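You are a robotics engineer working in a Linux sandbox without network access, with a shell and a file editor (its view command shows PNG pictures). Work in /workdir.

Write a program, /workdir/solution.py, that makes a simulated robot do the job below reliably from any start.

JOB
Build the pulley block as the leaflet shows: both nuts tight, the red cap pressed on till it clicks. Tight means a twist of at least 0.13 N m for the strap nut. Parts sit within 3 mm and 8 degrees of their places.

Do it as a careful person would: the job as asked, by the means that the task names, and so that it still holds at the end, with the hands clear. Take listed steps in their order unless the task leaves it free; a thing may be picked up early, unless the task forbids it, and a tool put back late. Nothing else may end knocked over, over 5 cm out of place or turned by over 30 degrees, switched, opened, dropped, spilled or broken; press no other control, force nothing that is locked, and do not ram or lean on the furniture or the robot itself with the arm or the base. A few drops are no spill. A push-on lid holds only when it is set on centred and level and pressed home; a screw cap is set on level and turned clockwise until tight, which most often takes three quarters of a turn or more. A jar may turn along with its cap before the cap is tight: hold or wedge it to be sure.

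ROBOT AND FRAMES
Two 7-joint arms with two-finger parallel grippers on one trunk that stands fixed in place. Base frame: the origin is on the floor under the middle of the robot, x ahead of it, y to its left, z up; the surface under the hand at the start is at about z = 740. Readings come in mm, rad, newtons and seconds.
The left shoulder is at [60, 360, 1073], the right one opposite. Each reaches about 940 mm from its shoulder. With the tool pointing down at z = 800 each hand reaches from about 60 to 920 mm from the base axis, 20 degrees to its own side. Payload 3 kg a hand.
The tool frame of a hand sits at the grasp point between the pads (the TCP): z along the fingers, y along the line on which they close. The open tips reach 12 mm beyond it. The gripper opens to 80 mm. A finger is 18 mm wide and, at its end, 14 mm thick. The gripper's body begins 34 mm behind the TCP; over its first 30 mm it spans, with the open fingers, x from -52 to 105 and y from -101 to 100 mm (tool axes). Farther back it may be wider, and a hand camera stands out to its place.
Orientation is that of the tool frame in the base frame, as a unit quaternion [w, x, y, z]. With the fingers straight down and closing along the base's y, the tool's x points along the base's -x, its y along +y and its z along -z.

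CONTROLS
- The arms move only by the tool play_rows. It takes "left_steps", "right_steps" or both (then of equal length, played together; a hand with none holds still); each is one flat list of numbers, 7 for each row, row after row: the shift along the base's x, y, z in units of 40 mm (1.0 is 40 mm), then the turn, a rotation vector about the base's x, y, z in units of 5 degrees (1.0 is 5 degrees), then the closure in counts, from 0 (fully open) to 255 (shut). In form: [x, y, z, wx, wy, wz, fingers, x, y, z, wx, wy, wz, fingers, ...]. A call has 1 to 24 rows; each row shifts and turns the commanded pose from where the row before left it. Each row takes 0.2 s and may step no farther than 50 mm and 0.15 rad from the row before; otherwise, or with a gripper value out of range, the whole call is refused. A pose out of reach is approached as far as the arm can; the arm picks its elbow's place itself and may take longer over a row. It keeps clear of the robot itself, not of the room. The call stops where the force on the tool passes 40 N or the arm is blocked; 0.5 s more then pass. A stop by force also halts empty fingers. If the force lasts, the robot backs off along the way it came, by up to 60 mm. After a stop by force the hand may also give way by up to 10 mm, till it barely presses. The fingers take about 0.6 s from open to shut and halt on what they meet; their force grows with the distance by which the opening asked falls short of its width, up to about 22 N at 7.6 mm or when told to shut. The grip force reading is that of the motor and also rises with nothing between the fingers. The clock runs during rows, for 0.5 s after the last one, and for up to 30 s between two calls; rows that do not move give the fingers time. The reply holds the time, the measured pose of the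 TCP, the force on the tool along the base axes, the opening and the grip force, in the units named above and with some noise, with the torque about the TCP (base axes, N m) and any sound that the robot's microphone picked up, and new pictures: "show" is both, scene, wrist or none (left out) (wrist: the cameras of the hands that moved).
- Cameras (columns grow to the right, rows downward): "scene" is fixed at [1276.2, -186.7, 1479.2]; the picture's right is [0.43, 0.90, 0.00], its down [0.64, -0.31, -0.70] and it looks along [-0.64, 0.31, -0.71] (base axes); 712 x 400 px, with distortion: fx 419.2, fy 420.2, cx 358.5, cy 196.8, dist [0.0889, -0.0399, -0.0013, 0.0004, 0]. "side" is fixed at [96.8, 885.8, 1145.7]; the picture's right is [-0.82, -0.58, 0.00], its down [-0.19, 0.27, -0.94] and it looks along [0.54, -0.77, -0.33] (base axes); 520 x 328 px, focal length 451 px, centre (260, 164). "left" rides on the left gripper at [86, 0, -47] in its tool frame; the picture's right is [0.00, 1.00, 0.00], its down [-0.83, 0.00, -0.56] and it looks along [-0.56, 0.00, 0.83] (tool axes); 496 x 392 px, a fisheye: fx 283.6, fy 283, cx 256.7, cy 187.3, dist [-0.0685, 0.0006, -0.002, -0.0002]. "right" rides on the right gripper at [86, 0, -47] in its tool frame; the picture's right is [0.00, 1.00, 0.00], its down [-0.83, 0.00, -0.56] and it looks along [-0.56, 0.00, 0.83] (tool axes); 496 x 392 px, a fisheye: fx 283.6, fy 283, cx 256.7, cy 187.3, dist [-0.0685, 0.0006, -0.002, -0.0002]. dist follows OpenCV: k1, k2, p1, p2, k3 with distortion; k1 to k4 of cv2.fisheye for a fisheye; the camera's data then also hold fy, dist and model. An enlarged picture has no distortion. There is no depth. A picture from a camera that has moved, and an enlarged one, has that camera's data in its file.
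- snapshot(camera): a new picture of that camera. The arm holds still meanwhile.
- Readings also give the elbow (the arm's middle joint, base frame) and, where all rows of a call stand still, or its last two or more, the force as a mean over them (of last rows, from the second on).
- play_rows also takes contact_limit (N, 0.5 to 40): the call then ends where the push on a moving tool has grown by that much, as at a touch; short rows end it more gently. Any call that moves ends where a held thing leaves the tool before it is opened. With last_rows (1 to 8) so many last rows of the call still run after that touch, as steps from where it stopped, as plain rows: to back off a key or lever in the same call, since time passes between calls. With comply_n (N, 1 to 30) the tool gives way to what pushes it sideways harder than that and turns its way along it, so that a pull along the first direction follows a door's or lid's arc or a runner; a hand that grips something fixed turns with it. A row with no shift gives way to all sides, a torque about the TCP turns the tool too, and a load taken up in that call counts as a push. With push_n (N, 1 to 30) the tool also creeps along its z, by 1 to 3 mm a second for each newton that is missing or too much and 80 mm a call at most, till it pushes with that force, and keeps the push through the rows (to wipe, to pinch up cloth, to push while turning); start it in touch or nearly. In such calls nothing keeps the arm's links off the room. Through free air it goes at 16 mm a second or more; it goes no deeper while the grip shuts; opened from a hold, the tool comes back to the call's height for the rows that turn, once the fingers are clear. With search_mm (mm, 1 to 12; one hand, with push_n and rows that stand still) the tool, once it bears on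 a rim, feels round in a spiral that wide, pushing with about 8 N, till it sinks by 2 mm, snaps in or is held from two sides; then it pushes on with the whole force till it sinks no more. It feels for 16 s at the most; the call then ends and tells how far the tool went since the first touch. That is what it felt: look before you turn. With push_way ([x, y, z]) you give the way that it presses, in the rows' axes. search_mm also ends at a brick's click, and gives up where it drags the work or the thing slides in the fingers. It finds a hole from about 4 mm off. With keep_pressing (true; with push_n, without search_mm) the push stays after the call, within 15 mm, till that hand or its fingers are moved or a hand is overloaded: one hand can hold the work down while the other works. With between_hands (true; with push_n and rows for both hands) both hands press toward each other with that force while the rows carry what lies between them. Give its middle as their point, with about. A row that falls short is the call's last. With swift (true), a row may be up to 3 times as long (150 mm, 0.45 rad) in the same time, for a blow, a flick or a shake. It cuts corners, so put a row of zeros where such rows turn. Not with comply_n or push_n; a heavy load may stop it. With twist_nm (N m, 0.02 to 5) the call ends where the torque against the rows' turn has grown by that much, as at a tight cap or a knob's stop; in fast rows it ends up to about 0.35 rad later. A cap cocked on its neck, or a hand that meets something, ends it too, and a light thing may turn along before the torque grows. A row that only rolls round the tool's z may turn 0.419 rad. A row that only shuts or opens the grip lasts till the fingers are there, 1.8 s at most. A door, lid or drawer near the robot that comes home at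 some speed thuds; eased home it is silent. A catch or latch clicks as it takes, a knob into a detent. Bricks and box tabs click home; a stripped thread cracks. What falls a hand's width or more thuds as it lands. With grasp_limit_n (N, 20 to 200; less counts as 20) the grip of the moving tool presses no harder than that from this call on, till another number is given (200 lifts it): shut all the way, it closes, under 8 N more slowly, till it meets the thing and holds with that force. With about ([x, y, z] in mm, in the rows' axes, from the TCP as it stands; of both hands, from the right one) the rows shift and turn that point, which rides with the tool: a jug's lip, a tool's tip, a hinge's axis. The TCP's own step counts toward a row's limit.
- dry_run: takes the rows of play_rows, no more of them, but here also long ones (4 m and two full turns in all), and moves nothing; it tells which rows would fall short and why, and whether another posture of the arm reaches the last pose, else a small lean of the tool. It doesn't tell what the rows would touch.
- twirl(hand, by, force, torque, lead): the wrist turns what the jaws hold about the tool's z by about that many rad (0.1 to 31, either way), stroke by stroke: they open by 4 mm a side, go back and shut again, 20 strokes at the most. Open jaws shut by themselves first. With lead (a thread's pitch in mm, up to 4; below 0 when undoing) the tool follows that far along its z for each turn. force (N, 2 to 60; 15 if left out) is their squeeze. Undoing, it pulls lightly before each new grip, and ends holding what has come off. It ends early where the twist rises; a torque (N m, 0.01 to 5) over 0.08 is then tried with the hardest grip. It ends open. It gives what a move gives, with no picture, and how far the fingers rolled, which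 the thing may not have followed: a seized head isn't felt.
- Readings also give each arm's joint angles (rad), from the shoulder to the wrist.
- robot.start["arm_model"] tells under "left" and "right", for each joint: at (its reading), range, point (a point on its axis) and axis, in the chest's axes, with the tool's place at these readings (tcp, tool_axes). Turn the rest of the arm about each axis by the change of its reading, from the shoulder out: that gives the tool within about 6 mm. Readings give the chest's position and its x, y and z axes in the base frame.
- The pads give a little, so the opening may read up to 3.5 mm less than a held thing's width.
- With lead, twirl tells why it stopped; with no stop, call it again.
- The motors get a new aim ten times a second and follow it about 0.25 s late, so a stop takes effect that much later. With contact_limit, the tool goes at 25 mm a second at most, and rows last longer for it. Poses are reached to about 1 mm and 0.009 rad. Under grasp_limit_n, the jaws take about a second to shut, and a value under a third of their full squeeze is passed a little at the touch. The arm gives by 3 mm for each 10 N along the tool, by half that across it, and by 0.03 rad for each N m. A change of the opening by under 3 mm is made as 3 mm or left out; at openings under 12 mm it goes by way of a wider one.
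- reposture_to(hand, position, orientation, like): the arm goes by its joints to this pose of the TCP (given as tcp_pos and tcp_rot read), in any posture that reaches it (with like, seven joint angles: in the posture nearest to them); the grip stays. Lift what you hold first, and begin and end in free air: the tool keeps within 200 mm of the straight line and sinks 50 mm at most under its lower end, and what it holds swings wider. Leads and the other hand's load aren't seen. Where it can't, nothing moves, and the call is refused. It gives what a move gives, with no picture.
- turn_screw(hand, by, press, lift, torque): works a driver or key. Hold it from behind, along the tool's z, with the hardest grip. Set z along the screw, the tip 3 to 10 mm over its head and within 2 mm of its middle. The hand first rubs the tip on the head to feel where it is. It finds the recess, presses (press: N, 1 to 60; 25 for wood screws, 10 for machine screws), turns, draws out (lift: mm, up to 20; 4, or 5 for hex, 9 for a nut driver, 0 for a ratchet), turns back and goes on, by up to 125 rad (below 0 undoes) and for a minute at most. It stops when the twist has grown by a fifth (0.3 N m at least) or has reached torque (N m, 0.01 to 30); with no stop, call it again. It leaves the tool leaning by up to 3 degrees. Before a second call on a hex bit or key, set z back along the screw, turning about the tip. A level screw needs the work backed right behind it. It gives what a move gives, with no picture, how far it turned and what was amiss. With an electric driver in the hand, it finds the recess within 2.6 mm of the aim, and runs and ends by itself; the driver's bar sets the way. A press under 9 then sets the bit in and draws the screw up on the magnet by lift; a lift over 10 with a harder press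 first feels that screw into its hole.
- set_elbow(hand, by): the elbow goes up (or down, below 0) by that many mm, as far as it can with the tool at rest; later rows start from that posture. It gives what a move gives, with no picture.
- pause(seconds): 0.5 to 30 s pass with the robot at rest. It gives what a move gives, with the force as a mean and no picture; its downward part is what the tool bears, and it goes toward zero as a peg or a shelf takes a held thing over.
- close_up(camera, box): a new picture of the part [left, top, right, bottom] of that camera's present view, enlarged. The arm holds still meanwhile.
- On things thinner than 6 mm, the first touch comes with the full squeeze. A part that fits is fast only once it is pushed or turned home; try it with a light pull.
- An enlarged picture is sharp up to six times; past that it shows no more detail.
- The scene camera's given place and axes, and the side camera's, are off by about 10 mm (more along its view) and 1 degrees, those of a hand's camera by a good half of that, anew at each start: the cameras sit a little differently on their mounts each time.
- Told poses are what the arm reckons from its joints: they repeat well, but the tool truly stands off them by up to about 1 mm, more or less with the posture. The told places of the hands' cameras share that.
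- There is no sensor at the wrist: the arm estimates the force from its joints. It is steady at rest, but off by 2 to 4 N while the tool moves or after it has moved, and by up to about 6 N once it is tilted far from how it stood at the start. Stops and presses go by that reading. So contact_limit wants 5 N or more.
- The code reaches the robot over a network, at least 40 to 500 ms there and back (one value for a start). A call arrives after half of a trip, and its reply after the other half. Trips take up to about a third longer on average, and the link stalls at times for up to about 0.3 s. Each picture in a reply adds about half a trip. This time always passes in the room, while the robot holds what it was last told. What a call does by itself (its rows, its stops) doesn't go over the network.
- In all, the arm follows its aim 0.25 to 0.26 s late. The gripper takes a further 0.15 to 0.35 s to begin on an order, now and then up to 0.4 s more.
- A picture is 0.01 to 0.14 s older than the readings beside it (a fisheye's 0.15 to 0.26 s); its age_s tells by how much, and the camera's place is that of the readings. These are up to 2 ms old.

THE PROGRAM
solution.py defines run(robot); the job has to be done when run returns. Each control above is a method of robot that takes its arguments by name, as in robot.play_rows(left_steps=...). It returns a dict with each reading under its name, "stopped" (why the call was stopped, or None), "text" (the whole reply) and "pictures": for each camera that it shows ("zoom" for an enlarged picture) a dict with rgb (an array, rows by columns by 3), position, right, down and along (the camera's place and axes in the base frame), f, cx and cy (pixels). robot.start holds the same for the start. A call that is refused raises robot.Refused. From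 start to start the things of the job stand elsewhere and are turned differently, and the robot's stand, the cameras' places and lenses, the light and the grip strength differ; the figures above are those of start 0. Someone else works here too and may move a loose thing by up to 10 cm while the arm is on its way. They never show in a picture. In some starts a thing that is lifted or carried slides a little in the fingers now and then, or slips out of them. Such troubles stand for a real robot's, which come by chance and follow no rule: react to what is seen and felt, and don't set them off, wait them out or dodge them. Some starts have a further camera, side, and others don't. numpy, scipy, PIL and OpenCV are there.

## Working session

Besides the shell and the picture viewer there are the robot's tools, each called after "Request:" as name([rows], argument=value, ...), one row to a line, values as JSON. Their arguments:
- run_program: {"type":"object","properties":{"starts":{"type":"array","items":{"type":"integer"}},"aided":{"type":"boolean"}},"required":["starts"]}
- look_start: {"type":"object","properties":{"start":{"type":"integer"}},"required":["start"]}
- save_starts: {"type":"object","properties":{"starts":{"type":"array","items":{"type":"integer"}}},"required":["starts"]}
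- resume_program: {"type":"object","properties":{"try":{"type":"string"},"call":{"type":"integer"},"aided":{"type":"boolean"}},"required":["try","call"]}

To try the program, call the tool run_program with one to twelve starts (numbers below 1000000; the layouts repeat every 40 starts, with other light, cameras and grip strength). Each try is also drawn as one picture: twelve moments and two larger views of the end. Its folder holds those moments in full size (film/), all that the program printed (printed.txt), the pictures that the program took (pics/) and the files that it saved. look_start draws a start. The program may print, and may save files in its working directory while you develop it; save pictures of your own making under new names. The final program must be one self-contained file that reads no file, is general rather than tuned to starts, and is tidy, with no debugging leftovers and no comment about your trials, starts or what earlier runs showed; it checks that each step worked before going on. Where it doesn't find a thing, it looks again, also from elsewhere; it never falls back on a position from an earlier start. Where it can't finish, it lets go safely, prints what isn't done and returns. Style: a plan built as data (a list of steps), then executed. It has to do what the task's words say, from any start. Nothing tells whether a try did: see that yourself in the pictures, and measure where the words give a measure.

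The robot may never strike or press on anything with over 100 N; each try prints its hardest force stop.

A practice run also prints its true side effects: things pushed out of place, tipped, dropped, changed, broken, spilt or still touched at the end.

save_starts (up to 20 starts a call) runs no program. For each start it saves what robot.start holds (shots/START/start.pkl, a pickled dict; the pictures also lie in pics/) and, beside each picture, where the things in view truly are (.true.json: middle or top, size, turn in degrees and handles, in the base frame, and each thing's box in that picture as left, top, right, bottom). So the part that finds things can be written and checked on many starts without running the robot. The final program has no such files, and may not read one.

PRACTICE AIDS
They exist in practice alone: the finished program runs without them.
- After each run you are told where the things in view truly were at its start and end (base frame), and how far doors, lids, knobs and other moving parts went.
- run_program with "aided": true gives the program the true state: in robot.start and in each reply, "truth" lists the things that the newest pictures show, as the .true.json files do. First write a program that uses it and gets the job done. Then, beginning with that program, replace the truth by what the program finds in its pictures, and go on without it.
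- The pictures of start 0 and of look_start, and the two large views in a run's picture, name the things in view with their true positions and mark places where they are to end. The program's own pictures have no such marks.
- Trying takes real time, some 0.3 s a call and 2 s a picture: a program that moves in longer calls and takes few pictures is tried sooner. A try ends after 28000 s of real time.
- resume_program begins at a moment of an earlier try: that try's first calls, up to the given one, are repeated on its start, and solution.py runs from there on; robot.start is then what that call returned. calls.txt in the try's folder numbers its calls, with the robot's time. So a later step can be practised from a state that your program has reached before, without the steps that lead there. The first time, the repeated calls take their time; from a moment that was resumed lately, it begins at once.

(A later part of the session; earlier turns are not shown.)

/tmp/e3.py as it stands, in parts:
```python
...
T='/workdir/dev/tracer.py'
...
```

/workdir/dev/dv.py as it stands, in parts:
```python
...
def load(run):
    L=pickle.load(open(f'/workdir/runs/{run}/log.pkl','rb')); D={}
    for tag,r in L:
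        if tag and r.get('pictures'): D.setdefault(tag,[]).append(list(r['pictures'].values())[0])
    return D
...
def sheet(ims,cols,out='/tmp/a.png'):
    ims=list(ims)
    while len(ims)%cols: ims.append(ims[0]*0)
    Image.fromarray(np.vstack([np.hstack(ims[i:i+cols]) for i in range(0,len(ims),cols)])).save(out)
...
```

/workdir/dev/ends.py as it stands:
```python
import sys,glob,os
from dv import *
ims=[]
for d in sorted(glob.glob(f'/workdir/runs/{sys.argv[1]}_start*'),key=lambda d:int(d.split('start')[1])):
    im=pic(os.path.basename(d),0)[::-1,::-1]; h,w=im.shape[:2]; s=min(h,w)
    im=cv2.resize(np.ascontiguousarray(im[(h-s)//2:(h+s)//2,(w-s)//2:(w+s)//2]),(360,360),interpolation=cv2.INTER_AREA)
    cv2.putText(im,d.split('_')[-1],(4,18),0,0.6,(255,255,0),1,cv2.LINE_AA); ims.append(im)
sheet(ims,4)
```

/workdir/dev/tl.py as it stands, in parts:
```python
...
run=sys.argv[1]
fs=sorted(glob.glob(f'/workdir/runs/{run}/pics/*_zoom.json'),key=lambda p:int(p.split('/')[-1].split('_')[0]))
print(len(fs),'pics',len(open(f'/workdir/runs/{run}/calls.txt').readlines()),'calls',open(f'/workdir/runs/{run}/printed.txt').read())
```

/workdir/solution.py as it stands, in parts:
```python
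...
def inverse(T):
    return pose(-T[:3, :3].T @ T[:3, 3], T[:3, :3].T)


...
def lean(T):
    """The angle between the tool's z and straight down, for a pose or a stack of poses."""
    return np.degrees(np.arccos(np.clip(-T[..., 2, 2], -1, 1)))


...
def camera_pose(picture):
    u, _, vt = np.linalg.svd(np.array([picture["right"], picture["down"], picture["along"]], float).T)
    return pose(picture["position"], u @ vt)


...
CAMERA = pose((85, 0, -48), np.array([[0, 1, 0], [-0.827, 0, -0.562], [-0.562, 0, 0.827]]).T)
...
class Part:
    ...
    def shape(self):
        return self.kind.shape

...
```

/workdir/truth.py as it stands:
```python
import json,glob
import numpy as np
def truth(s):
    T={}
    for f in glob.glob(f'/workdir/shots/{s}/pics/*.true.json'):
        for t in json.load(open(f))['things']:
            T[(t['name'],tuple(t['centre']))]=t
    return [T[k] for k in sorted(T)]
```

View /tmp/a.png

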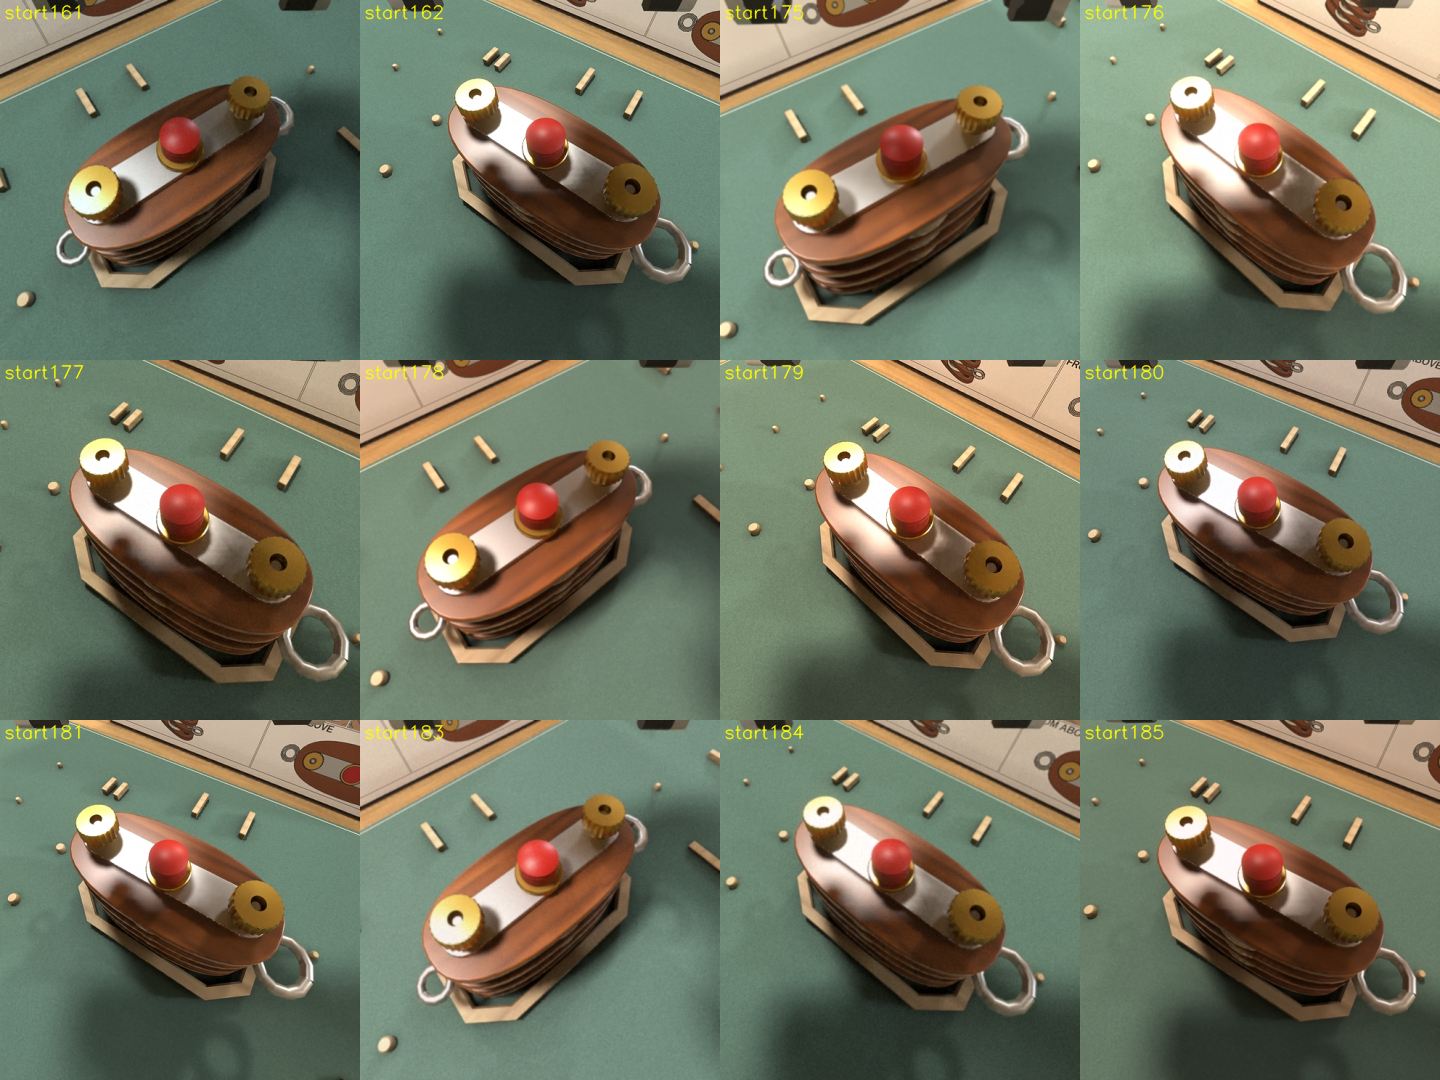

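Request:
run_program(starts=[187,188,189,190,191,196,204,209,211,222,226,233])

```text
start 187: the program ran to its end; ended at 1267 s after 562 calls; force stops 0; side effects: none; picture: runs/043_start187/film.png
truly, at the start (base frame, mm): bronze bush middle [520.0, 145.0, 756.0], turned -70.0 degrees; white sheave middle [636.0, 403.0, 747.0], turned 139.0 degrees; black spacer middle [643.0, 286.0, 756.0], turned 76.0 degrees; black spacer middle [552.0, 268.0, 756.0], turned -22.0 degrees; teak cheek middle [560.0, -268.0, 760.0], turned -90.0 degrees; bronze bush middle [674.0, 150.0, 756.0], turned -41.0 degrees; white sheave middle [795.0, 194.0, 756.0], turned 55.0 degrees; small becket eye middle [613.0, -130.0, 756.0], turned -48.0 degrees; large head eye middle [739.0, -158.0, 755.0], turned -31.0 degrees; teak cheek middle [665.0, -268.0, 760.0], turned -90.0 degrees; bronze bush middle [506.0, -150.0, 756.0], turned 79.0 degrees; white sheave middle [763.0, 331.0, 756.0], turned 157.0 degrees; black spacer middle [716.0, 241.0, 756.0], turned 103.0 degrees; black spacer middle [660.0, 188.0, 756.0], turned -104.0 degrees; teak cheek middle [770.0, -268.0, 760.0], turned -90.0 degrees; steel strap middle [775.0, 0.0, 759.0], turned -90.0 degrees
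truly, at the end (base frame, mm): bronze bush middle [665.0, 0.0, 767.0], turned -87.0 degrees; white sheave middle [665.0, -1.0, 789.0], turned 106.0 degrees; black spacer middle [665.0, 44.0, 811.0], turned 47.0 degrees; black spacer middle [666.0, 44.0, 767.0], turned -41.0 degrees; teak cheek middle [665.0, -1.0, 778.0], turned -90.0 degrees; bronze bush middle [665.0, 0.0, 811.0], turned -48.0 degrees; white sheave middle [665.0, 0.0, 811.0], turned 39.0 degrees; small becket eye middle [666.0, 59.0, 789.0], turned 88.0 degrees; large head eye middle [666.0, -65.0, 789.0], turned -87.0 degrees; teak cheek middle [665.0, 0.0, 800.0], turned -91.0 degrees; bronze bush middle [665.0, 0.0, 789.0], turned 90.0 degrees; white sheave middle [665.0, 0.0, 767.0], turned 124.0 degrees; black spacer middle [665.0, -44.0, 767.0], turned 87.0 degrees; black spacer middle [665.0, -44.0, 811.0], turned -149.0 degrees; teak cheek middle [665.0, 0.0, 822.0], turned -89.0 degrees; steel strap middle [665.0, 0.0, 828.0], turned -90.0 degrees
The pulley block is built.

start 188: the program ran to its end; ended at 1392 s after 565 calls; force stops 0; side effects: none; picture: runs/043_start188/film.png
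truly, at the start (base frame, mm): bronze bush middle [572.0, 205.0, 756.0], turned 174.0 degrees; white sheave middle [773.0, 368.0, 756.0], turned -66.0 degrees; black spacer middle [763.0, 495.0, 747.0], turned -8.0 degrees; black spacer middle [715.0, 442.0, 756.0], turned -1.0 degrees; teak cheek middle [560.0, -168.0, 760.0], turned -90.0 degrees; bronze bush middle [601.0, 261.0, 756.0], turned -91.0 degrees; white sheave middle [528.0, 508.0, 747.0], turned -131.0 degrees; small becket eye middle [843.0, -152.0, 746.0], turned 80.0 degrees; large head eye middle [568.0, 65.0, 755.0], turned 148.0 degrees; teak cheek middle [665.0, -168.0, 760.0], turned -90.0 degrees; bronze bush middle [818.0, 211.0, 756.0], turned 178.0 degrees; white sheave middle [671.0, 326.0, 756.0], turned 89.0 degrees; black spacer middle [618.0, 411.0, 756.0], turned 4.0 degrees; black spacer middle [789.0, 432.0, 756.0], turned -167.0 degrees; teak cheek middle [770.0, -168.0, 760.0], turned -90.0 degrees; steel strap middle [775.0, 100.0, 759.0], turned -90.0 degrees
truly, at the end (base frame, mm): bronze bush middle [664.0, 101.0, 789.0], turned 146.0 degrees; white sheave middle [664.0, 100.0, 767.0], turned -96.0 degrees; black spacer middle [665.0, 145.0, 767.0], turned -40.0 degrees; black spacer middle [664.0, 57.0, 811.0], turned -32.0 degrees; teak cheek middle [664.0, 100.0, 778.0], turned -90.0 degrees; bronze bush middle [664.0, 100.0, 767.0], turned -101.0 degrees; white sheave middle [664.0, 101.0, 789.0], turned -169.0 degrees; small becket eye middle [665.0, 160.0, 789.0], turned 89.0 degrees; large head eye middle [665.0, 36.0, 789.0], turned -89.0 degrees; teak cheek middle [665.0, 101.0, 800.0], turned -90.0 degrees; bronze bush middle [664.0, 101.0, 811.0], turned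 126.0 degrees; white sheave middle [664.0, 100.0, 811.0], turned 59.0 degrees; black spacer middle [664.0, 57.0, 767.0], turned -26.0 degrees; black spacer middle [665.0, 144.0, 811.0], turned 163.0 degrees; teak cheek middle [664.0, 101.0, 822.0], turned -90.0 degrees; steel strap middle [664.0, 101.0, 828.0], turned 90.0 degrees
The pulley block is built.

start 189: the program ran to its end; ended at 1490 s after 554 calls; force stops 0; side effects: none; picture: runs/043_start189/film.png
truly, at the start (base frame, mm): bronze bush middle [534.0, 104.0, 756.0], turned -162.0 degrees; white sheave middle [596.0, 241.0, 756.0], turned -159.0 degrees; black spacer middle [717.0, 359.0, 747.0], turned -138.0 degrees; black spacer middle [788.0, 347.0, 747.0], turned 4.0 degrees; teak cheek middle [560.0, -318.0, 760.0], turned -90.0 degrees; bronze bush middle [643.0, 108.0, 756.0], turned 34.0 degrees; white sheave middle [592.0, 346.0, 747.0], turned -70.0 degrees; small becket eye middle [650.0, -170.0, 755.0], turned -29.0 degrees; large head eye middle [558.0, -66.0, 755.0], turned 77.0 degrees; teak cheek middle [665.0, -318.0, 760.0], turned -90.0 degrees; bronze bush middle [718.0, 49.0, 756.0], turned -149.0 degrees; white sheave middle [795.0, 233.0, 756.0], turned -86.0 degrees; black spacer middle [572.0, 180.0, 756.0], turned -162.0 degrees; black spacer middle [764.0, 292.0, 756.0], turned 12.0 degrees; teak cheek middle [770.0, -318.0, 760.0], turned -90.0 degrees; steel strap middle [775.0, -50.0, 759.0], turned -90.0 degrees
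truly, at the end (base frame, mm): bronze bush middle [664.0, -50.0, 767.0], turned -172.0 degrees; white sheave middle [665.0, -50.0, 789.0], turned -175.0 degrees; black spacer middle [664.0, -7.0, 767.0], turned -169.0 degrees; black spacer middle [664.0, -94.0, 811.0], turned 8.0 degrees; teak cheek middle [664.0, -50.0, 778.0], turned -90.0 degrees; bronze bush middle [664.0, -50.0, 789.0], turned 36.0 degrees; white sheave middle [665.0, -51.0, 767.0], turned -101.0 degrees; small becket eye middle [664.0, 9.0, 789.0], turned 90.0 degrees; large head eye middle [664.0, -115.0, 789.0], turned -90.0 degrees; teak cheek middle [664.0, -50.0, 800.0], turned -90.0 degrees; bronze bush middle [664.0, -50.0, 811.0], turned 127.0 degrees; white sheave middle [664.0, -50.0, 811.0], turned -101.0 degrees; black spacer middle [664.0, -93.0, 767.0], turned -172.0 degrees; black spacer middle [664.0, -6.0, 811.0], turned -17.0 degrees; teak cheek middle [664.0, -50.0, 822.0], turned -90.0 degrees; steel strap middle [664.0, -50.0, 828.0], turned -90.0 degrees
The pulley block is built.

start 190: the program ran to its end; ended at 1382 s after 597 calls; force stops 0; side effects: none; picture: runs/043_start190/film.png
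truly, at the start (base frame, mm): bronze bush middle [726.0, 185.0, 756.0], turned -140.0 degrees; white sheave middle [576.0, 325.0, 756.0], turned -7.0 degrees; black spacer middle [778.0, 415.0, 748.0], turned 174.0 degrees; black spacer middle [823.0, 245.0, 756.0], turned 147.0 degrees; teak cheek middle [610.0, -218.0, 760.0], turned -90.0 degrees; bronze bush middle [871.0, 288.0, 756.0], turned -121.0 degrees; white sheave middle [791.0, 337.0, 756.0], turned -46.0 degrees; small becket eye middle [724.0, -103.0, 755.0], turned -92.0 degrees; large head eye middle [610.0, 112.0, 755.0], turned 4.0 degrees; teak cheek middle [715.0, -218.0, 760.0], turned -90.0 degrees; bronze bush middle [616.0, 225.0, 756.0], turned -167.0 degrees; white sheave middle [750.0, 466.0, 747.0], turned 94.0 degrees; black spacer middle [650.0, 432.0, 747.0], turned -137.0 degrees; black spacer middle [571.0, 458.0, 747.0], turned -178.0 degrees; teak cheek middle [820.0, -218.0, 760.0], turned -90.0 degrees; steel strap middle [825.0, 50.0, 759.0], turned -90.0 degrees
truly, at the end (base frame, mm): bronze bush middle [715.0, 49.0, 789.0], turned -126.0 degrees; white sheave middle [714.0, 49.0, 789.0], turned -39.0 degrees; black spacer middle [715.0, 7.0, 811.0], turned 82.0 degrees; black spacer middle [715.0, 93.0, 811.0], turned 101.0 degrees; teak cheek middle [715.0, 50.0, 778.0], turned -90.0 degrees; bronze bush middle [715.0, 50.0, 811.0], turned -149.0 degrees; white sheave middle [715.0, 49.0, 767.0], turned -79.0 degrees; small becket eye middle [715.0, 109.0, 789.0], turned 89.0 degrees; large head eye middle [715.0, -16.0, 789.0], turned -90.0 degrees; teak cheek middle [714.0, 50.0, 800.0], turned -90.0 degrees; bronze bush middle [715.0, 49.0, 767.0], turned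 170.0 degrees; white sheave middle [715.0, 49.0, 811.0], turned 49.0 degrees; black spacer middle [715.0, 6.0, 767.0], turned -161.0 degrees; black spacer middle [715.0, 93.0, 767.0], turned 152.0 degrees; teak cheek middle [715.0, 50.0, 822.0], turned -91.0 degrees; steel strap middle [715.0, 50.0, 828.0], turned -91.0 degrees
The pulley block is built.

start 191: the program ran to its end; ended at 1368 s after 590 calls; force stops 0; side effects: none; picture: runs/043_start191/film.png
truly, at the start (base frame, mm): bronze bush middle [712.0, 195.0, 756.0], turned 59.0 degrees; white sheave middle [521.0, 373.0, 756.0], turned -118.0 degrees; black spacer middle [628.0, 392.0, 756.0], turned 120.0 degrees; black spacer middle [674.0, 282.0, 756.0], turned 71.0 degrees; teak cheek middle [560.0, -218.0, 760.0], turned -90.0 degrees; bronze bush middle [506.0, 221.0, 756.0], turned -15.0 degrees; white sheave middle [665.0, 340.0, 756.0], turned -90.0 degrees; small becket eye middle [578.0, -3.0, 755.0], turned -162.0 degrees; large head eye middle [725.0, -68.0, 755.0], turned 88.0 degrees; teak cheek middle [665.0, -218.0, 760.0], turned -90.0 degrees; bronze bush middle [510.0, 80.0, 756.0], turned -70.0 degrees; white sheave middle [747.0, 360.0, 756.0], turned -67.0 degrees; black spacer middle [587.0, 236.0, 756.0], turned 33.0 degrees; black spacer middle [580.0, 467.0, 747.0], turned -176.0 degrees; teak cheek middle [770.0, -218.0, 760.0], turned -90.0 degrees; steel strap middle [775.0, 50.0, 759.0], turned -90.0 degrees
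truly, at the end (base frame, mm): bronze bush middle [665.0, 50.0, 767.0], turned 35.0 degrees; white sheave middle [665.0, 51.0, 789.0], turned -148.0 degrees; black spacer middle [665.0, 94.0, 811.0], turned 90.0 degrees; black spacer middle [666.0, 7.0, 811.0], turned 44.0 degrees; teak cheek middle [665.0, 50.0, 778.0], turned -89.0 degrees; bronze bush middle [665.0, 50.0, 789.0], turned -34.0 degrees; white sheave middle [666.0, 50.0, 811.0], turned -119.0 degrees; small becket eye middle [665.0, 110.0, 789.0], turned 90.0 degrees; large head eye middle [665.0, -15.0, 789.0], turned -90.0 degrees; teak cheek middle [665.0, 51.0, 800.0], turned -90.0 degrees; bronze bush middle [665.0, 50.0, 811.0], turned -84.0 degrees; white sheave middle [664.0, 50.0, 767.0], turned -95.0 degrees; black spacer middle [665.0, 94.0, 767.0], turned 4.0 degrees; black spacer middle [665.0, 6.0, 767.0], turned 145.0 degrees; teak cheek middle [665.0, 51.0, 822.0], turned -90.0 degrees; steel strap middle [665.0, 51.0, 828.0], turned -90.0 degrees
The pulley block is built.

start 196: the program ran to its end; ended at 1232 s after 559 calls; force stops 0; side effects: none; picture: runs/043_start196/film.png
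truly, at the start (base frame, mm): bronze bush middle [817.0, 217.0, 756.0], turned -96.0 degrees; white sheave middle [527.0, 362.0, 756.0], turned -179.0 degrees; black spacer middle [535.0, 460.0, 748.0], turned 170.0 degrees; black spacer middle [760.0, 385.0, 756.0], turned 76.0 degrees; teak cheek middle [560.0, -168.0, 760.0], turned -90.0 degrees; bronze bush middle [629.0, 273.0, 756.0], turned -112.0 degrees; white sheave middle [639.0, 397.0, 756.0], turned -99.0 degrees; small becket eye middle [524.0, 40.0, 755.0], turned 155.0 degrees; large head eye middle [823.0, 133.0, 755.0], turned 89.0 degrees; teak cheek middle [665.0, -168.0, 760.0], turned -90.0 degrees; bronze bush middle [717.0, 215.0, 756.0], turned -157.0 degrees; white sheave middle [743.0, 459.0, 754.0], turned -26.0 degrees; black spacer middle [586.0, 515.0, 747.0], turned -31.0 degrees; black spacer middle [784.0, 294.0, 756.0], turned 165.0 degrees; teak cheek middle [770.0, -168.0, 760.0], turned -90.0 degrees; steel strap middle [775.0, 100.0, 759.0], turned -90.0 degrees
truly, at the end (base frame, mm): bronze bush middle [666.0, 99.0, 789.0], turned -155.0 degrees; white sheave middle [665.0, 99.0, 767.0], turned 150.0 degrees; black spacer middle [666.0, 56.0, 811.0], turned 112.0 degrees; black spacer middle [667.0, 55.0, 767.0], turned 53.0 degrees; teak cheek middle [666.0, 99.0, 778.0], turned -90.0 degrees; bronze bush middle [666.0, 99.0, 767.0], turned -129.0 degrees; white sheave middle [666.0, 99.0, 789.0], turned -130.0 degrees; small becket eye middle [667.0, 159.0, 789.0], turned 90.0 degrees; large head eye middle [667.0, 34.0, 789.0], turned -88.0 degrees; teak cheek middle [666.0, 100.0, 800.0], turned -90.0 degrees; bronze bush middle [666.0, 99.0, 811.0], turned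 113.0 degrees; white sheave middle [666.0, 99.0, 811.0], turned -13.0 degrees; black spacer middle [667.0, 143.0, 767.0], turned -60.0 degrees; black spacer middle [667.0, 143.0, 811.0], turned 134.0 degrees; teak cheek middle [666.0, 99.0, 822.0], turned -90.0 degrees; steel strap middle [666.0, 99.0, 828.0], turned -90.0 degrees
The pulley block is built.

start 204: the program ran to its end; ended at 1365 s after 562 calls; force stops 0; side effects: none; picture: runs/043_start204/film.png
truly, at the start (base frame, mm): bronze bush middle [579.0, 67.0, 756.0], turned 155.0 degrees; white sheave middle [578.0, 287.0, 756.0], turned -113.0 degrees; black spacer middle [780.0, 238.0, 756.0], turned -110.0 degrees; black spacer middle [697.0, 349.0, 756.0], turned 1.0 degrees; teak cheek middle [610.0, -268.0, 760.0], turned -90.0 degrees; bronze bush middle [651.0, 178.0, 756.0], turned -25.0 degrees; white sheave middle [671.0, 240.0, 756.0], turned -62.0 degrees; small becket eye middle [633.0, 44.0, 755.0], turned -136.0 degrees; large head eye middle [705.0, -162.0, 755.0], turned -172.0 degrees; teak cheek middle [715.0, -268.0, 760.0], turned -90.0 degrees; bronze bush middle [750.0, 149.0, 756.0], turned 151.0 degrees; white sheave middle [848.0, 368.0, 752.0], turned -135.0 degrees; black spacer middle [819.0, 262.0, 756.0], turned 90.0 degrees; black spacer middle [647.0, 412.0, 747.0], turned 130.0 degrees; teak cheek middle [820.0, -268.0, 760.0], turned -90.0 degrees; steel strap middle [825.0, 0.0, 759.0], turned -90.0 degrees
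truly, at the end (base frame, mm): bronze bush middle [716.0, -1.0, 767.0], turned 155.0 degrees; white sheave middle [716.0, -1.0, 767.0], turned -128.0 degrees; black spacer middle [715.0, -45.0, 811.0], turned -127.0 degrees; black spacer middle [716.0, 42.0, 767.0], turned -39.0 degrees; teak cheek middle [715.0, -2.0, 778.0], turned -90.0 degrees; bronze bush middle [716.0, -1.0, 789.0], turned -9.0 degrees; white sheave middle [716.0, -1.0, 789.0], turned -95.0 degrees; small becket eye middle [716.0, 58.0, 789.0], turned 89.0 degrees; large head eye middle [715.0, -66.0, 789.0], turned -90.0 degrees; teak cheek middle [715.0, -1.0, 800.0], turned -91.0 degrees; bronze bush middle [716.0, -1.0, 811.0], turned -146.0 degrees; white sheave middle [716.0, -1.0, 811.0], turned -114.0 degrees; black spacer middle [715.0, 43.0, 811.0], turned 63.0 degrees; black spacer middle [715.0, -45.0, 767.0], turned 84.0 degrees; teak cheek middle [715.0, -1.0, 822.0], turned -90.0 degrees; steel strap middle [715.0, -1.0, 828.0], turned -91.0 degrees
The pulley block is built.

start 209: the program ran to its end; ended at 1952 s after 763 calls; force stops 0; side effects: none; picture: runs/043_start209/film.png
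truly, at the start (base frame, mm): bronze bush middle [569.0, 100.0, 756.0], turned 77.0 degrees; white sheave middle [582.0, 343.0, 756.0], turned 26.0 degrees; black spacer middle [611.0, 281.0, 756.0], turned -154.0 degrees; black spacer middle [708.0, 333.0, 756.0], turned -23.0 degrees; teak cheek middle [560.0, -268.0, 760.0], turned -90.0 degrees; bronze bush middle [661.0, 154.0, 756.0], turned -36.0 degrees; white sheave middle [545.0, 221.0, 756.0], turned -55.0 degrees; small becket eye middle [819.0, -164.0, 755.0], turned -102.0 degrees; large head eye middle [695.0, -119.0, 755.0], turned -116.0 degrees; teak cheek middle [665.0, -268.0, 760.0], turned -90.0 degrees; bronze bush middle [640.0, 96.0, 756.0], turned -123.0 degrees; white sheave middle [772.0, 353.0, 756.0], turned -146.0 degrees; black spacer middle [676.0, 408.0, 747.0], turned -117.0 degrees; black spacer middle [757.0, 228.0, 756.0], turned 11.0 degrees; teak cheek middle [770.0, -268.0, 760.0], turned -90.0 degrees; steel strap middle [775.0, 0.0, 759.0], turned -90.0 degrees
truly, at the end (base frame, mm): bronze bush middle [664.0, -1.0, 789.0], turned 81.0 degrees; white sheave middle [664.0, 0.0, 789.0], turned 1.0 degrees; black spacer middle [664.0, -44.0, 811.0], turned -179.0 degrees; black spacer middle [663.0, 42.0, 767.0], turned -67.0 degrees; teak cheek middle [664.0, -1.0, 778.0], turned -90.0 degrees; bronze bush middle [664.0, -1.0, 767.0], turned -56.0 degrees; white sheave middle [665.0, -1.0, 767.0], turned -67.0 degrees; small becket eye middle [664.0, 58.0, 789.0], turned 89.0 degrees; large head eye middle [665.0, -66.0, 789.0], turned -88.0 degrees; teak cheek middle [664.0, -1.0, 800.0], turned -90.0 degrees; bronze bush middle [664.0, -1.0, 811.0], turned -105.0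 degrees; white sheave middle [664.0, 0.0, 811.0], turned -129.0 degrees; black spacer middle [664.0, 43.0, 811.0], turned -143.0 degrees; black spacer middle [663.0, -45.0, 767.0], turned -5.0 degrees; teak cheek middle [664.0, -1.0, 822.0], turned -90.0 degrees; steel strap middle [664.0, 0.0, 828.0], turned -90.0 degrees
The pulley block is built.

start 211: the program ran to its end; ended at 1453 s after 601 calls; force stops 0; side effects: none; picture: runs/043_start211/film.png
truly, at the start (base frame, mm): bronze bush middle [737.0, 201.0, 756.0], turned 6.0 degrees; white sheave middle [665.0, 390.0, 756.0], turned -90.0 degrees; black spacer middle [621.0, 334.0, 756.0], turned 87.0 degrees; black spacer middle [775.0, 291.0, 756.0], turned 119.0 degrees; teak cheek middle [660.0, -168.0, 760.0], turned -90.0 degrees; bronze bush middle [648.0, 247.0, 756.0], turned -54.0 degrees; white sheave middle [737.0, 497.0, 747.0], turned -70.0 degrees; small becket eye middle [699.0, -68.0, 755.0], turned 162.0 degrees; large head eye middle [642.0, 91.0, 755.0], turned 90.0 degrees; teak cheek middle [765.0, -168.0, 760.0], turned -90.0 degrees; bronze bush middle [887.0, 203.0, 756.0], turned 95.0 degrees; white sheave middle [771.0, 364.0, 756.0], turned -46.0 degrees; black spacer middle [839.0, 420.0, 756.0], turned 72.0 degrees; black spacer middle [845.0, 475.0, 747.0], turned -14.0 degrees; teak cheek middle [870.0, -168.0, 760.0], turned -90.0 degrees; steel strap middle [875.0, 100.0, 759.0], turned -90.0 degrees
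truly, at the end (base frame, mm): bronze bush middle [765.0, 100.0, 789.0], turned -22.0 degrees; white sheave middle [764.0, 100.0, 789.0], turned -111.0 degrees; black spacer middle [765.0, 144.0, 767.0], turned 74.0 degrees; black spacer middle [765.0, 143.0, 811.0], turned 13.0 degrees; teak cheek middle [765.0, 100.0, 778.0], turned -90.0 degrees; bronze bush middle [765.0, 100.0, 767.0], turned -34.0 degrees; white sheave middle [765.0, 100.0, 811.0], turned -85.0 degrees; small becket eye middle [765.0, 159.0, 789.0], turned 87.0 degrees; large head eye middle [764.0, 35.0, 789.0], turned -92.0 degrees; teak cheek middle [765.0, 100.0, 800.0], turned -90.0 degrees; bronze bush middle [765.0, 100.0, 811.0], turned 34.0 degrees; white sheave middle [764.0, 99.0, 767.0], turned -61.0 degrees; black spacer middle [764.0, 56.0, 767.0], turned 38.0 degrees; black spacer middle [764.0, 56.0, 811.0], turned 15.0 degrees; teak cheek middle [765.0, 100.0, 822.0], turned -90.0 degrees; steel strap middle [765.0, 100.0, 828.0], turned -90.0 degrees
The pulley block is built.

start 222: the program ran to its end; ended at 1425 s after 591 calls; force stops 0; side effects: none; picture: runs/043_start222/film.png
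truly, at the start (base frame, mm): bronze bush middle [703.0, 69.0, 756.0], turned 177.0 degrees; white sheave middle [532.0, 287.0, 756.0], turned 134.0 degrees; black spacer middle [592.0, 144.0, 756.0], turned 167.0 degrees; black spacer middle [729.0, 151.0, 756.0], turned 124.0 degrees; teak cheek middle [560.0, -318.0, 760.0], turned -90.0 degrees; bronze bush middle [515.0, 160.0, 756.0], turned 172.0 degrees; white sheave middle [731.0, 215.0, 756.0], turned -107.0 degrees; small becket eye middle [581.0, -84.0, 755.0], turned -41.0 degrees; large head eye middle [536.0, -22.0, 755.0], turned 7.0 degrees; teak cheek middle [665.0, -318.0, 760.0], turned -90.0 degrees; bronze bush middle [837.0, 173.0, 747.0], turned 88.0 degrees; white sheave middle [650.0, 338.0, 747.0], turned 7.0 degrees; black spacer middle [775.0, 156.0, 756.0], turned -177.0 degrees; black spacer middle [719.0, 322.0, 748.0], turned 180.0 degrees; teak cheek middle [770.0, -318.0, 760.0], turned -90.0 degrees; steel strap middle [775.0, -50.0, 759.0], turned -90.0 degrees
truly, at the end (base frame, mm): bronze bush middle [665.0, -50.0, 767.0], turned 172.0 degrees; white sheave middle [664.0, -51.0, 789.0], turned 118.0 degrees; black spacer middle [665.0, -6.0, 767.0], turned 134.0 degrees; black spacer middle [663.0, -94.0, 767.0], turned 80.0 degrees; teak cheek middle [665.0, -50.0, 778.0], turned -91.0 degrees; bronze bush middle [664.0, -50.0, 789.0], turned 126.0 degrees; white sheave middle [665.0, -50.0, 767.0], turned -123.0 degrees; small becket eye middle [666.0, 10.0, 789.0], turned 89.0 degrees; large head eye middle [664.0, -115.0, 789.0], turned -89.0 degrees; teak cheek middle [665.0, -50.0, 800.0], turned -91.0 degrees; bronze bush middle [664.0, -50.0, 811.0], turned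 -69.0 degrees; white sheave middle [665.0, -50.0, 811.0], turned -10.0 degrees; black spacer middle [666.0, -6.0, 811.0], turned 126.0 degrees; black spacer middle [664.0, -94.0, 811.0], turned 126.0 degrees; teak cheek middle [665.0, -50.0, 822.0], turned -90.0 degrees; steel strap middle [664.0, -50.0, 828.0], turned -91.0 degrees
The pulley block is built.

start 226: the program ran to its end; ended at 1468 s after 605 calls; force stops 0; side effects: none; picture: runs/043_start226/film.png
truly, at the start (base frame, mm): bronze bush middle [473.0, 1.0, 756.0], turned -114.0 degrees; white sheave middle [538.0, 468.0, 747.0], turned 53.0 degrees; black spacer middle [549.0, 281.0, 756.0], turned 89.0 degrees; black spacer middle [474.0, 424.0, 748.0], turned -180.0 degrees; teak cheek middle [510.0, -218.0, 760.0], turned -90.0 degrees; bronze bush middle [457.0, 287.0, 756.0], turned 169.0 degrees; white sheave middle [613.0, 318.0, 756.0], turned 79.0 degrees; small becket eye middle [516.0, 104.0, 755.0], turned -116.0 degrees; large head eye middle [532.0, -63.0, 755.0], turned 105.0 degrees; teak cheek middle [615.0, -218.0, 760.0], turned -90.0 degrees; bronze bush middle [648.0, 149.0, 756.0], turned 171.0 degrees; white sheave middle [734.0, 297.0, 756.0], turned 174.0 degrees; black spacer middle [677.0, 452.0, 747.0], turned 117.0 degrees; black spacer middle [646.0, 421.0, 748.0], turned 9.0 degrees; teak cheek middle [720.0, -218.0, 760.0], turned -90.0 degrees; steel strap middle [725.0, 50.0, 759.0], turned -90.0 degrees
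truly, at the end (base frame, mm): bronze bush middle [614.0, 50.0, 767.0], turned -98.0 degrees; white sheave middle [614.0, 49.0, 811.0], turned 9.0 degrees; black spacer middle [614.0, 93.0, 767.0], turned 89.0 degrees; black spacer middle [615.0, 6.0, 811.0], turned -96.0 degrees; teak cheek middle [615.0, 49.0, 778.0], turned -90.0 degrees; bronze bush middle [614.0, 49.0, 789.0], turned 153.0 degrees; white sheave middle [614.0, 50.0, 767.0], turned 44.0 degrees; small becket eye middle [615.0, 109.0, 789.0], turned 90.0 degrees; large head eye middle [615.0, -16.0, 789.0], turned -89.0 degrees; teak cheek middle [615.0, 50.0, 800.0], turned -90.0 degrees; bronze bush middle [614.0, 49.0, 811.0], turned -113.0 degrees; white sheave middle [614.0, 49.0, 789.0], turned 144.0 degrees; black spacer middle [615.0, 5.0, 767.0], turned 56.0 degrees; black spacer middle [614.0, 93.0, 811.0], turned 67.0 degrees; teak cheek middle [615.0, 50.0, 822.0], turned -90.0 degrees; steel strap middle [615.0, 50.0, 828.0], turned -90.0 degrees
The pulley block is built.

start 233: the program ran to its end; ended at 1534 s after 576 calls; force stops 0; side effects: none; picture: runs/043_start233/film.png
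truly, at the start (base frame, mm): bronze bush middle [635.0, 110.0, 756.0], turned -133.0 degrees; white sheave middle [479.0, 296.0, 756.0], turned -66.0 degrees; black spacer middle [586.0, 183.0, 756.0], turned 15.0 degrees; black spacer middle [729.0, 341.0, 756.0], turned -17.0 degrees; teak cheek middle [510.0, -268.0, 760.0], turned -90.0 degrees; bronze bush middle [722.0, 122.0, 756.0], turned 33.0 degrees; white sheave middle [666.0, 347.0, 756.0], turned 100.0 degrees; small becket eye middle [480.0, 6.0, 755.0], turned -173.0 degrees; large head eye middle [555.0, -141.0, 756.0], turned 60.0 degrees; teak cheek middle [615.0, -268.0, 760.0], turned -90.0 degrees; bronze bush middle [687.0, 137.0, 756.0], turned -57.0 degrees; white sheave middle [690.0, 265.0, 756.0], turned -14.0 degrees; black spacer middle [599.0, 365.0, 748.0], turned 1.0 degrees; black spacer middle [561.0, 253.0, 756.0], turned 85.0 degrees; teak cheek middle [720.0, -268.0, 760.0], turned -90.0 degrees; steel strap middle [725.0, 0.0, 759.0], turned -90.0 degrees
truly, at the end (base frame, mm): bronze bush middle [615.0, -1.0, 811.0], turned -87.0 degrees; white sheave middle [615.0, -1.0, 789.0], turned -106.0 degrees; black spacer middle [615.0, 42.0, 811.0], turned 0.0 degrees; black spacer middle [614.0, 43.0, 767.0], turned -50.0 degrees; teak cheek middle [615.0, -1.0, 778.0], turned -89.0 degrees; bronze bush middle [615.0, -1.0, 789.0], turned -62.0 degrees; white sheave middle [615.0, 0.0, 767.0], turned 74.0 degrees; small becket eye middle [615.0, 59.0, 789.0], turned 89.0 degrees; large head eye middle [616.0, -66.0, 789.0], turned -89.0 degrees; teak cheek middle [615.0, -1.0, 800.0], turned -90.0 degrees; bronze bush middle [615.0, -1.0, 767.0], turned -77.0 degrees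; white sheave middle [616.0, -1.0, 811.0], turned -29.0 degrees; black spacer middle [615.0, -45.0, 811.0], turned -8.0 degrees; black spacer middle [615.0, -45.0, 767.0], turned 70.0 degrees; teak cheek middle [615.0, -1.0, 822.0], turned -90.0 degrees; steel strap middle [615.0, -1.0, 828.0], turned -90.0 degrees
The pulley block is built.
```

```bash
cd /workdir && ./py dev/ends.py 043 && cp /tmp/a.png /tmp/ends.png && cat > dev/slips.py <<'EOF'
from plan1 import *
import json,os
rows=[]
for d in sorted(glob.glob('/workdir/runs/04[23]_start*')):
    fs=sorted(glob.glob(d+'/pics/*_zoom.json'),key=lambda p:int(p.split('/')[-1].split('_')[0]))
    tools=[camera_pose(json.load(open(p)))@inverse(CAMERA) for p in fs]
    wide=[abs(lean(T)-10)<1.5 and T[2,3]>900 and json.load(open(p))['f']<560 for T,p in zip(tools,fs)]
    eps=[]; last=-99
    for k in range(34,len(fs)):
        if wide[k]:
            if k-last>9: eps.append(k)
            last=k
    print(os.path.basename(d),len(fs),[k+1 for k in eps])
    for k in eps:
        for j in(k-3,k-2,k-1,k,k+1):
            im=np.array(Image.open(fs[j][:-4]+'png').convert('RGB'))[::-1,::-1]; h,w=im.shape[:2]; s=min(h,w)
            im=cv2.resize(np.ascontiguousarray(im[(h-s)//2:(h+s)//2,(w-s)//2:(w+s)//2]),(105,105),interpolation=cv2.INTER_AREA)
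            cv2.putText(im,(d[-3:]+':' if j==k-3 else '')+str(j+1),(2,13),0,0.45,(255,255,0),1,cv2.LINE_AA); rows.append(im)
sheet(rows,15)
EOF
./py dev/slips.py; cmp solution.py dev/safe_042.py && cmp solution.py runs/043_start233/solution.py && echo same; grep -n "open(\|pickle\|import " solution.py; grep -n "#" solution.py | grep -v -- "-----" | cut -c1-150
```

```text
042_start161 165 [88, 118]
042_start162 159 [51]
042_start175 148 []
042_start176 150 []
042_start177 162 [40, 81]
042_start178 161 []
042_start179 160 []
042_start180 150 []
042_start181 170 [39, 87, 126]
042_start183 159 [71]
042_start184 152 []
042_start185 161 [100]
043_start187 154 []
043_start188 154 [115]
043_start189 154 [101]
043_start190 159 []
043_start191 162 [138]
043_start196 154 []
043_start204 158 [44, 68]
043_start209 233 [129, 162, 197]
043_start211 160 [38]
043_start222 159 [39]
043_start226 156 []
043_start233 157 [118]
same
6:import contextlib
7:import functools
8:import itertools
9:from collections import Counter
10:from dataclasses import dataclass, field, replace
12:import cv2
13:import numpy as np
14:from scipy.spatial import ConvexHull, KDTree
15:from scipy.spatial.transform import Rotation
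256:    aside: float = 0.0  # a hand that stands off the middle by this much draws the part over as it shuts
290:    rests: tuple = (0,)  # the tilts about its y at which it may lie
292:    flips: bool = True  # either face may be the top
331:# The base stands in a jig on a mat. The frame of the mat lies on its top, under the centre pin, with x away from the
332:# robot. The frame of the base is the same but for its x, which runs along the row of pins to the left.
346:REST_HEIGHT = 8.0  # of the rests under the plates
347:# Pegs and rests on the mat: x, y, half the length, half the width, height.
365:    checks: tuple = ()  # what is seen to once the part is on
655:FOLDED, EASY, REACH = 245.0, 700.0, 718.0  # from the shoulder to the wrist
657:# Boxes in the tool frame as ranges of x, |y| and z; those of a finger count y from its pad.
696:        self.load = None  # the part that it holds, posed in the tool frame
841:KNOWN = np.array([[-240.0, -560.0], [300.0, 580.0]])  # the part of the table that is searched, in the mat's frame
848:    score: float = 1.0  # how surely it was recognised
850:    threaded: bool = False  # it is on a pin
851:    weighed: bool = False  # it may stay where it is till its turn
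894:        self.shunned = []  # poses of the tool at which something went wrong
895:        self.gone = []  # parts that a close look did not bear out
974:SURE, CERTAIN = 0.55, 0.64  # the scores from which a part counts as recognised, and is no longer doubted
975:ANY_LIE = [3, 3, 4, 4, 4, 8]  # the doubt in the pose of a part that has just been spotted
1052:    # The mat's lettering has a spacer's outline, but there the green shows through.
1130:    # A piece of a larger thing may look like a small one, so among the sure ones the larger wins.
1270:PAD_DEPTH = 7.0  # how far beyond the TCP the pads hold a part
1281:    frame: np.ndarray  # the part's pose, turned within its symmetry so that it is carried onto goal
1540:SIGHT = about((0, -1, 0), 24) @ UP  # the way, in the tool frame, in which a hand camera sees clear of its fingers
1543:WIDE, CLOSE = (18, 28), (3, 4)  # margins aside and above
1544:TOUCH = 7.0  # N
1762:MOST_PRESS = 33.0  # N
1763:TIGHT = 0.2  # N m
1774:    errand = None  # the move for which a part was last taken up
1984:        self.flaws = {}  # what is amiss but does not keep the job from going on
2074:            # A part that slips out over its pin may have gone down it.
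```

View /tmp/ends.png

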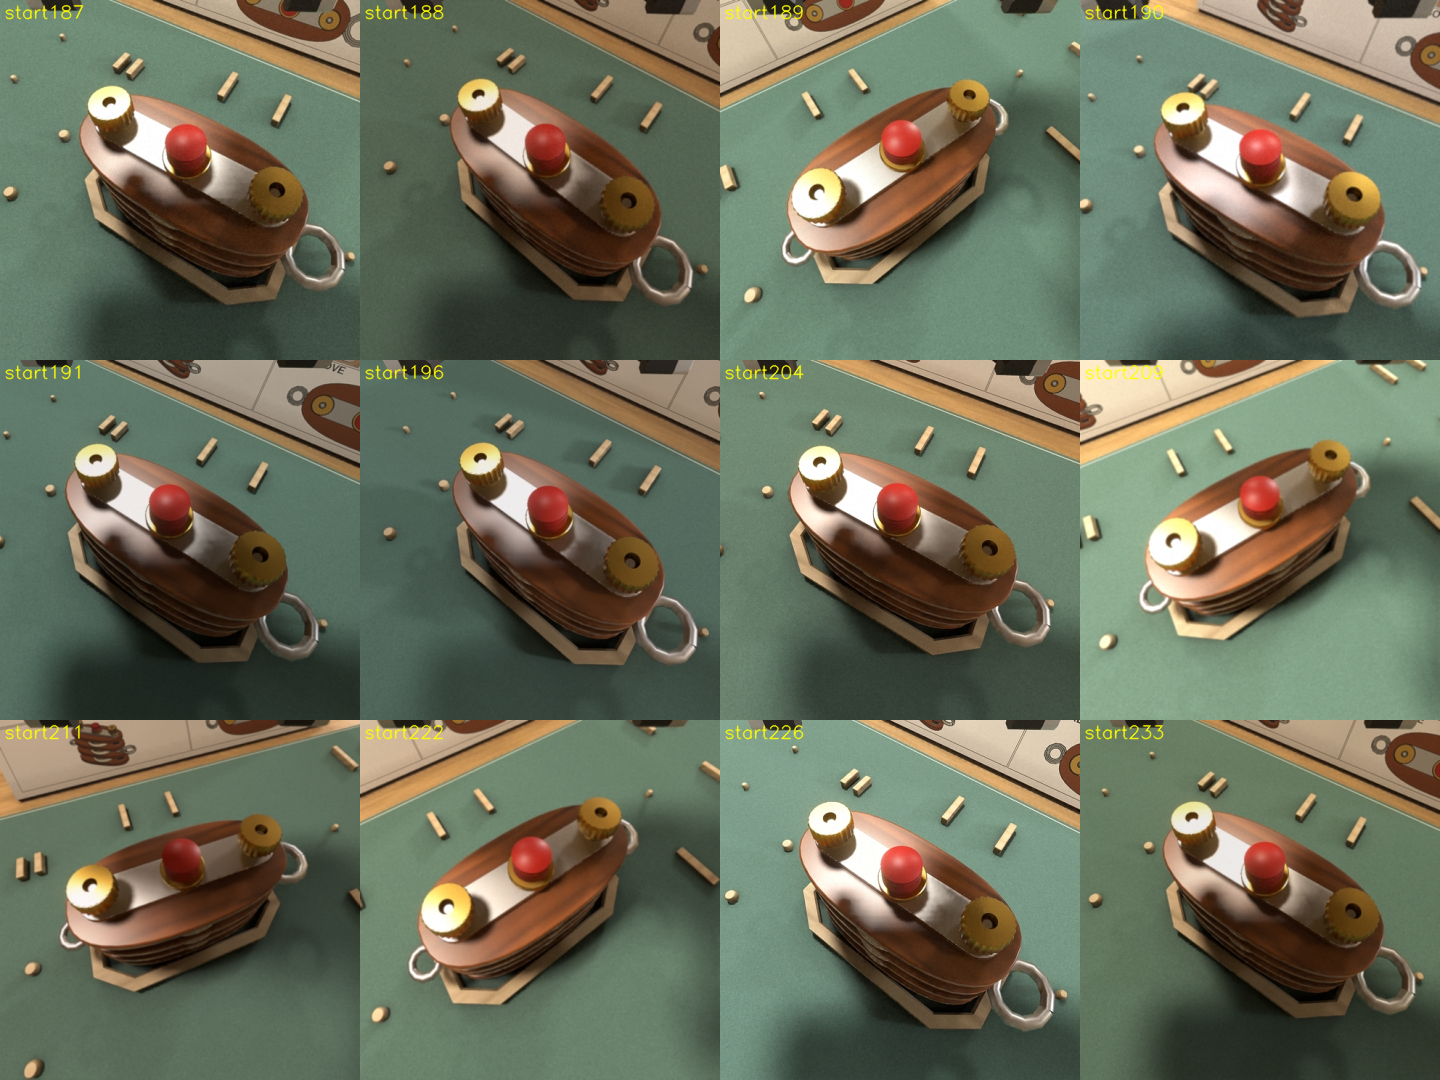

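View /tmp/a.png

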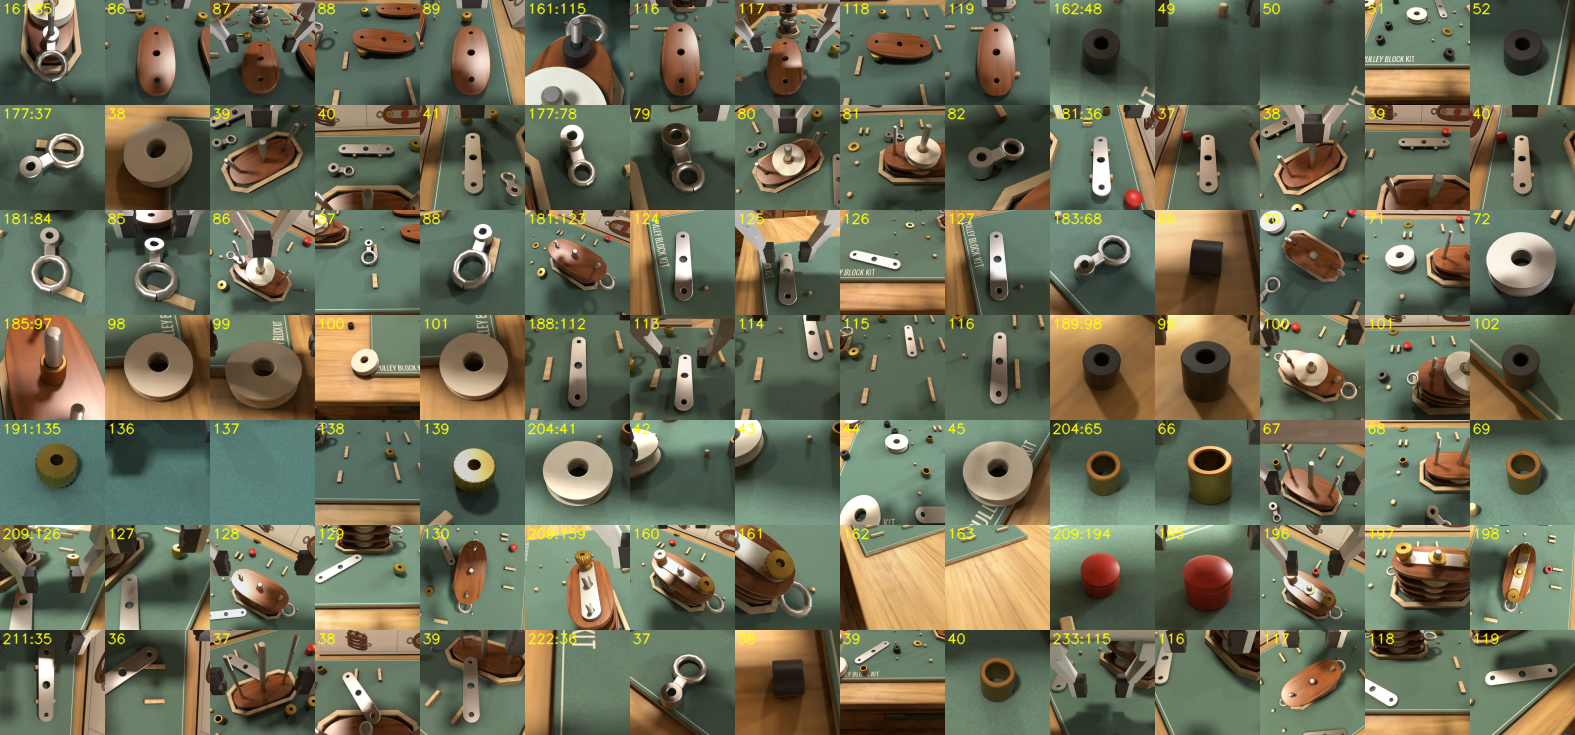

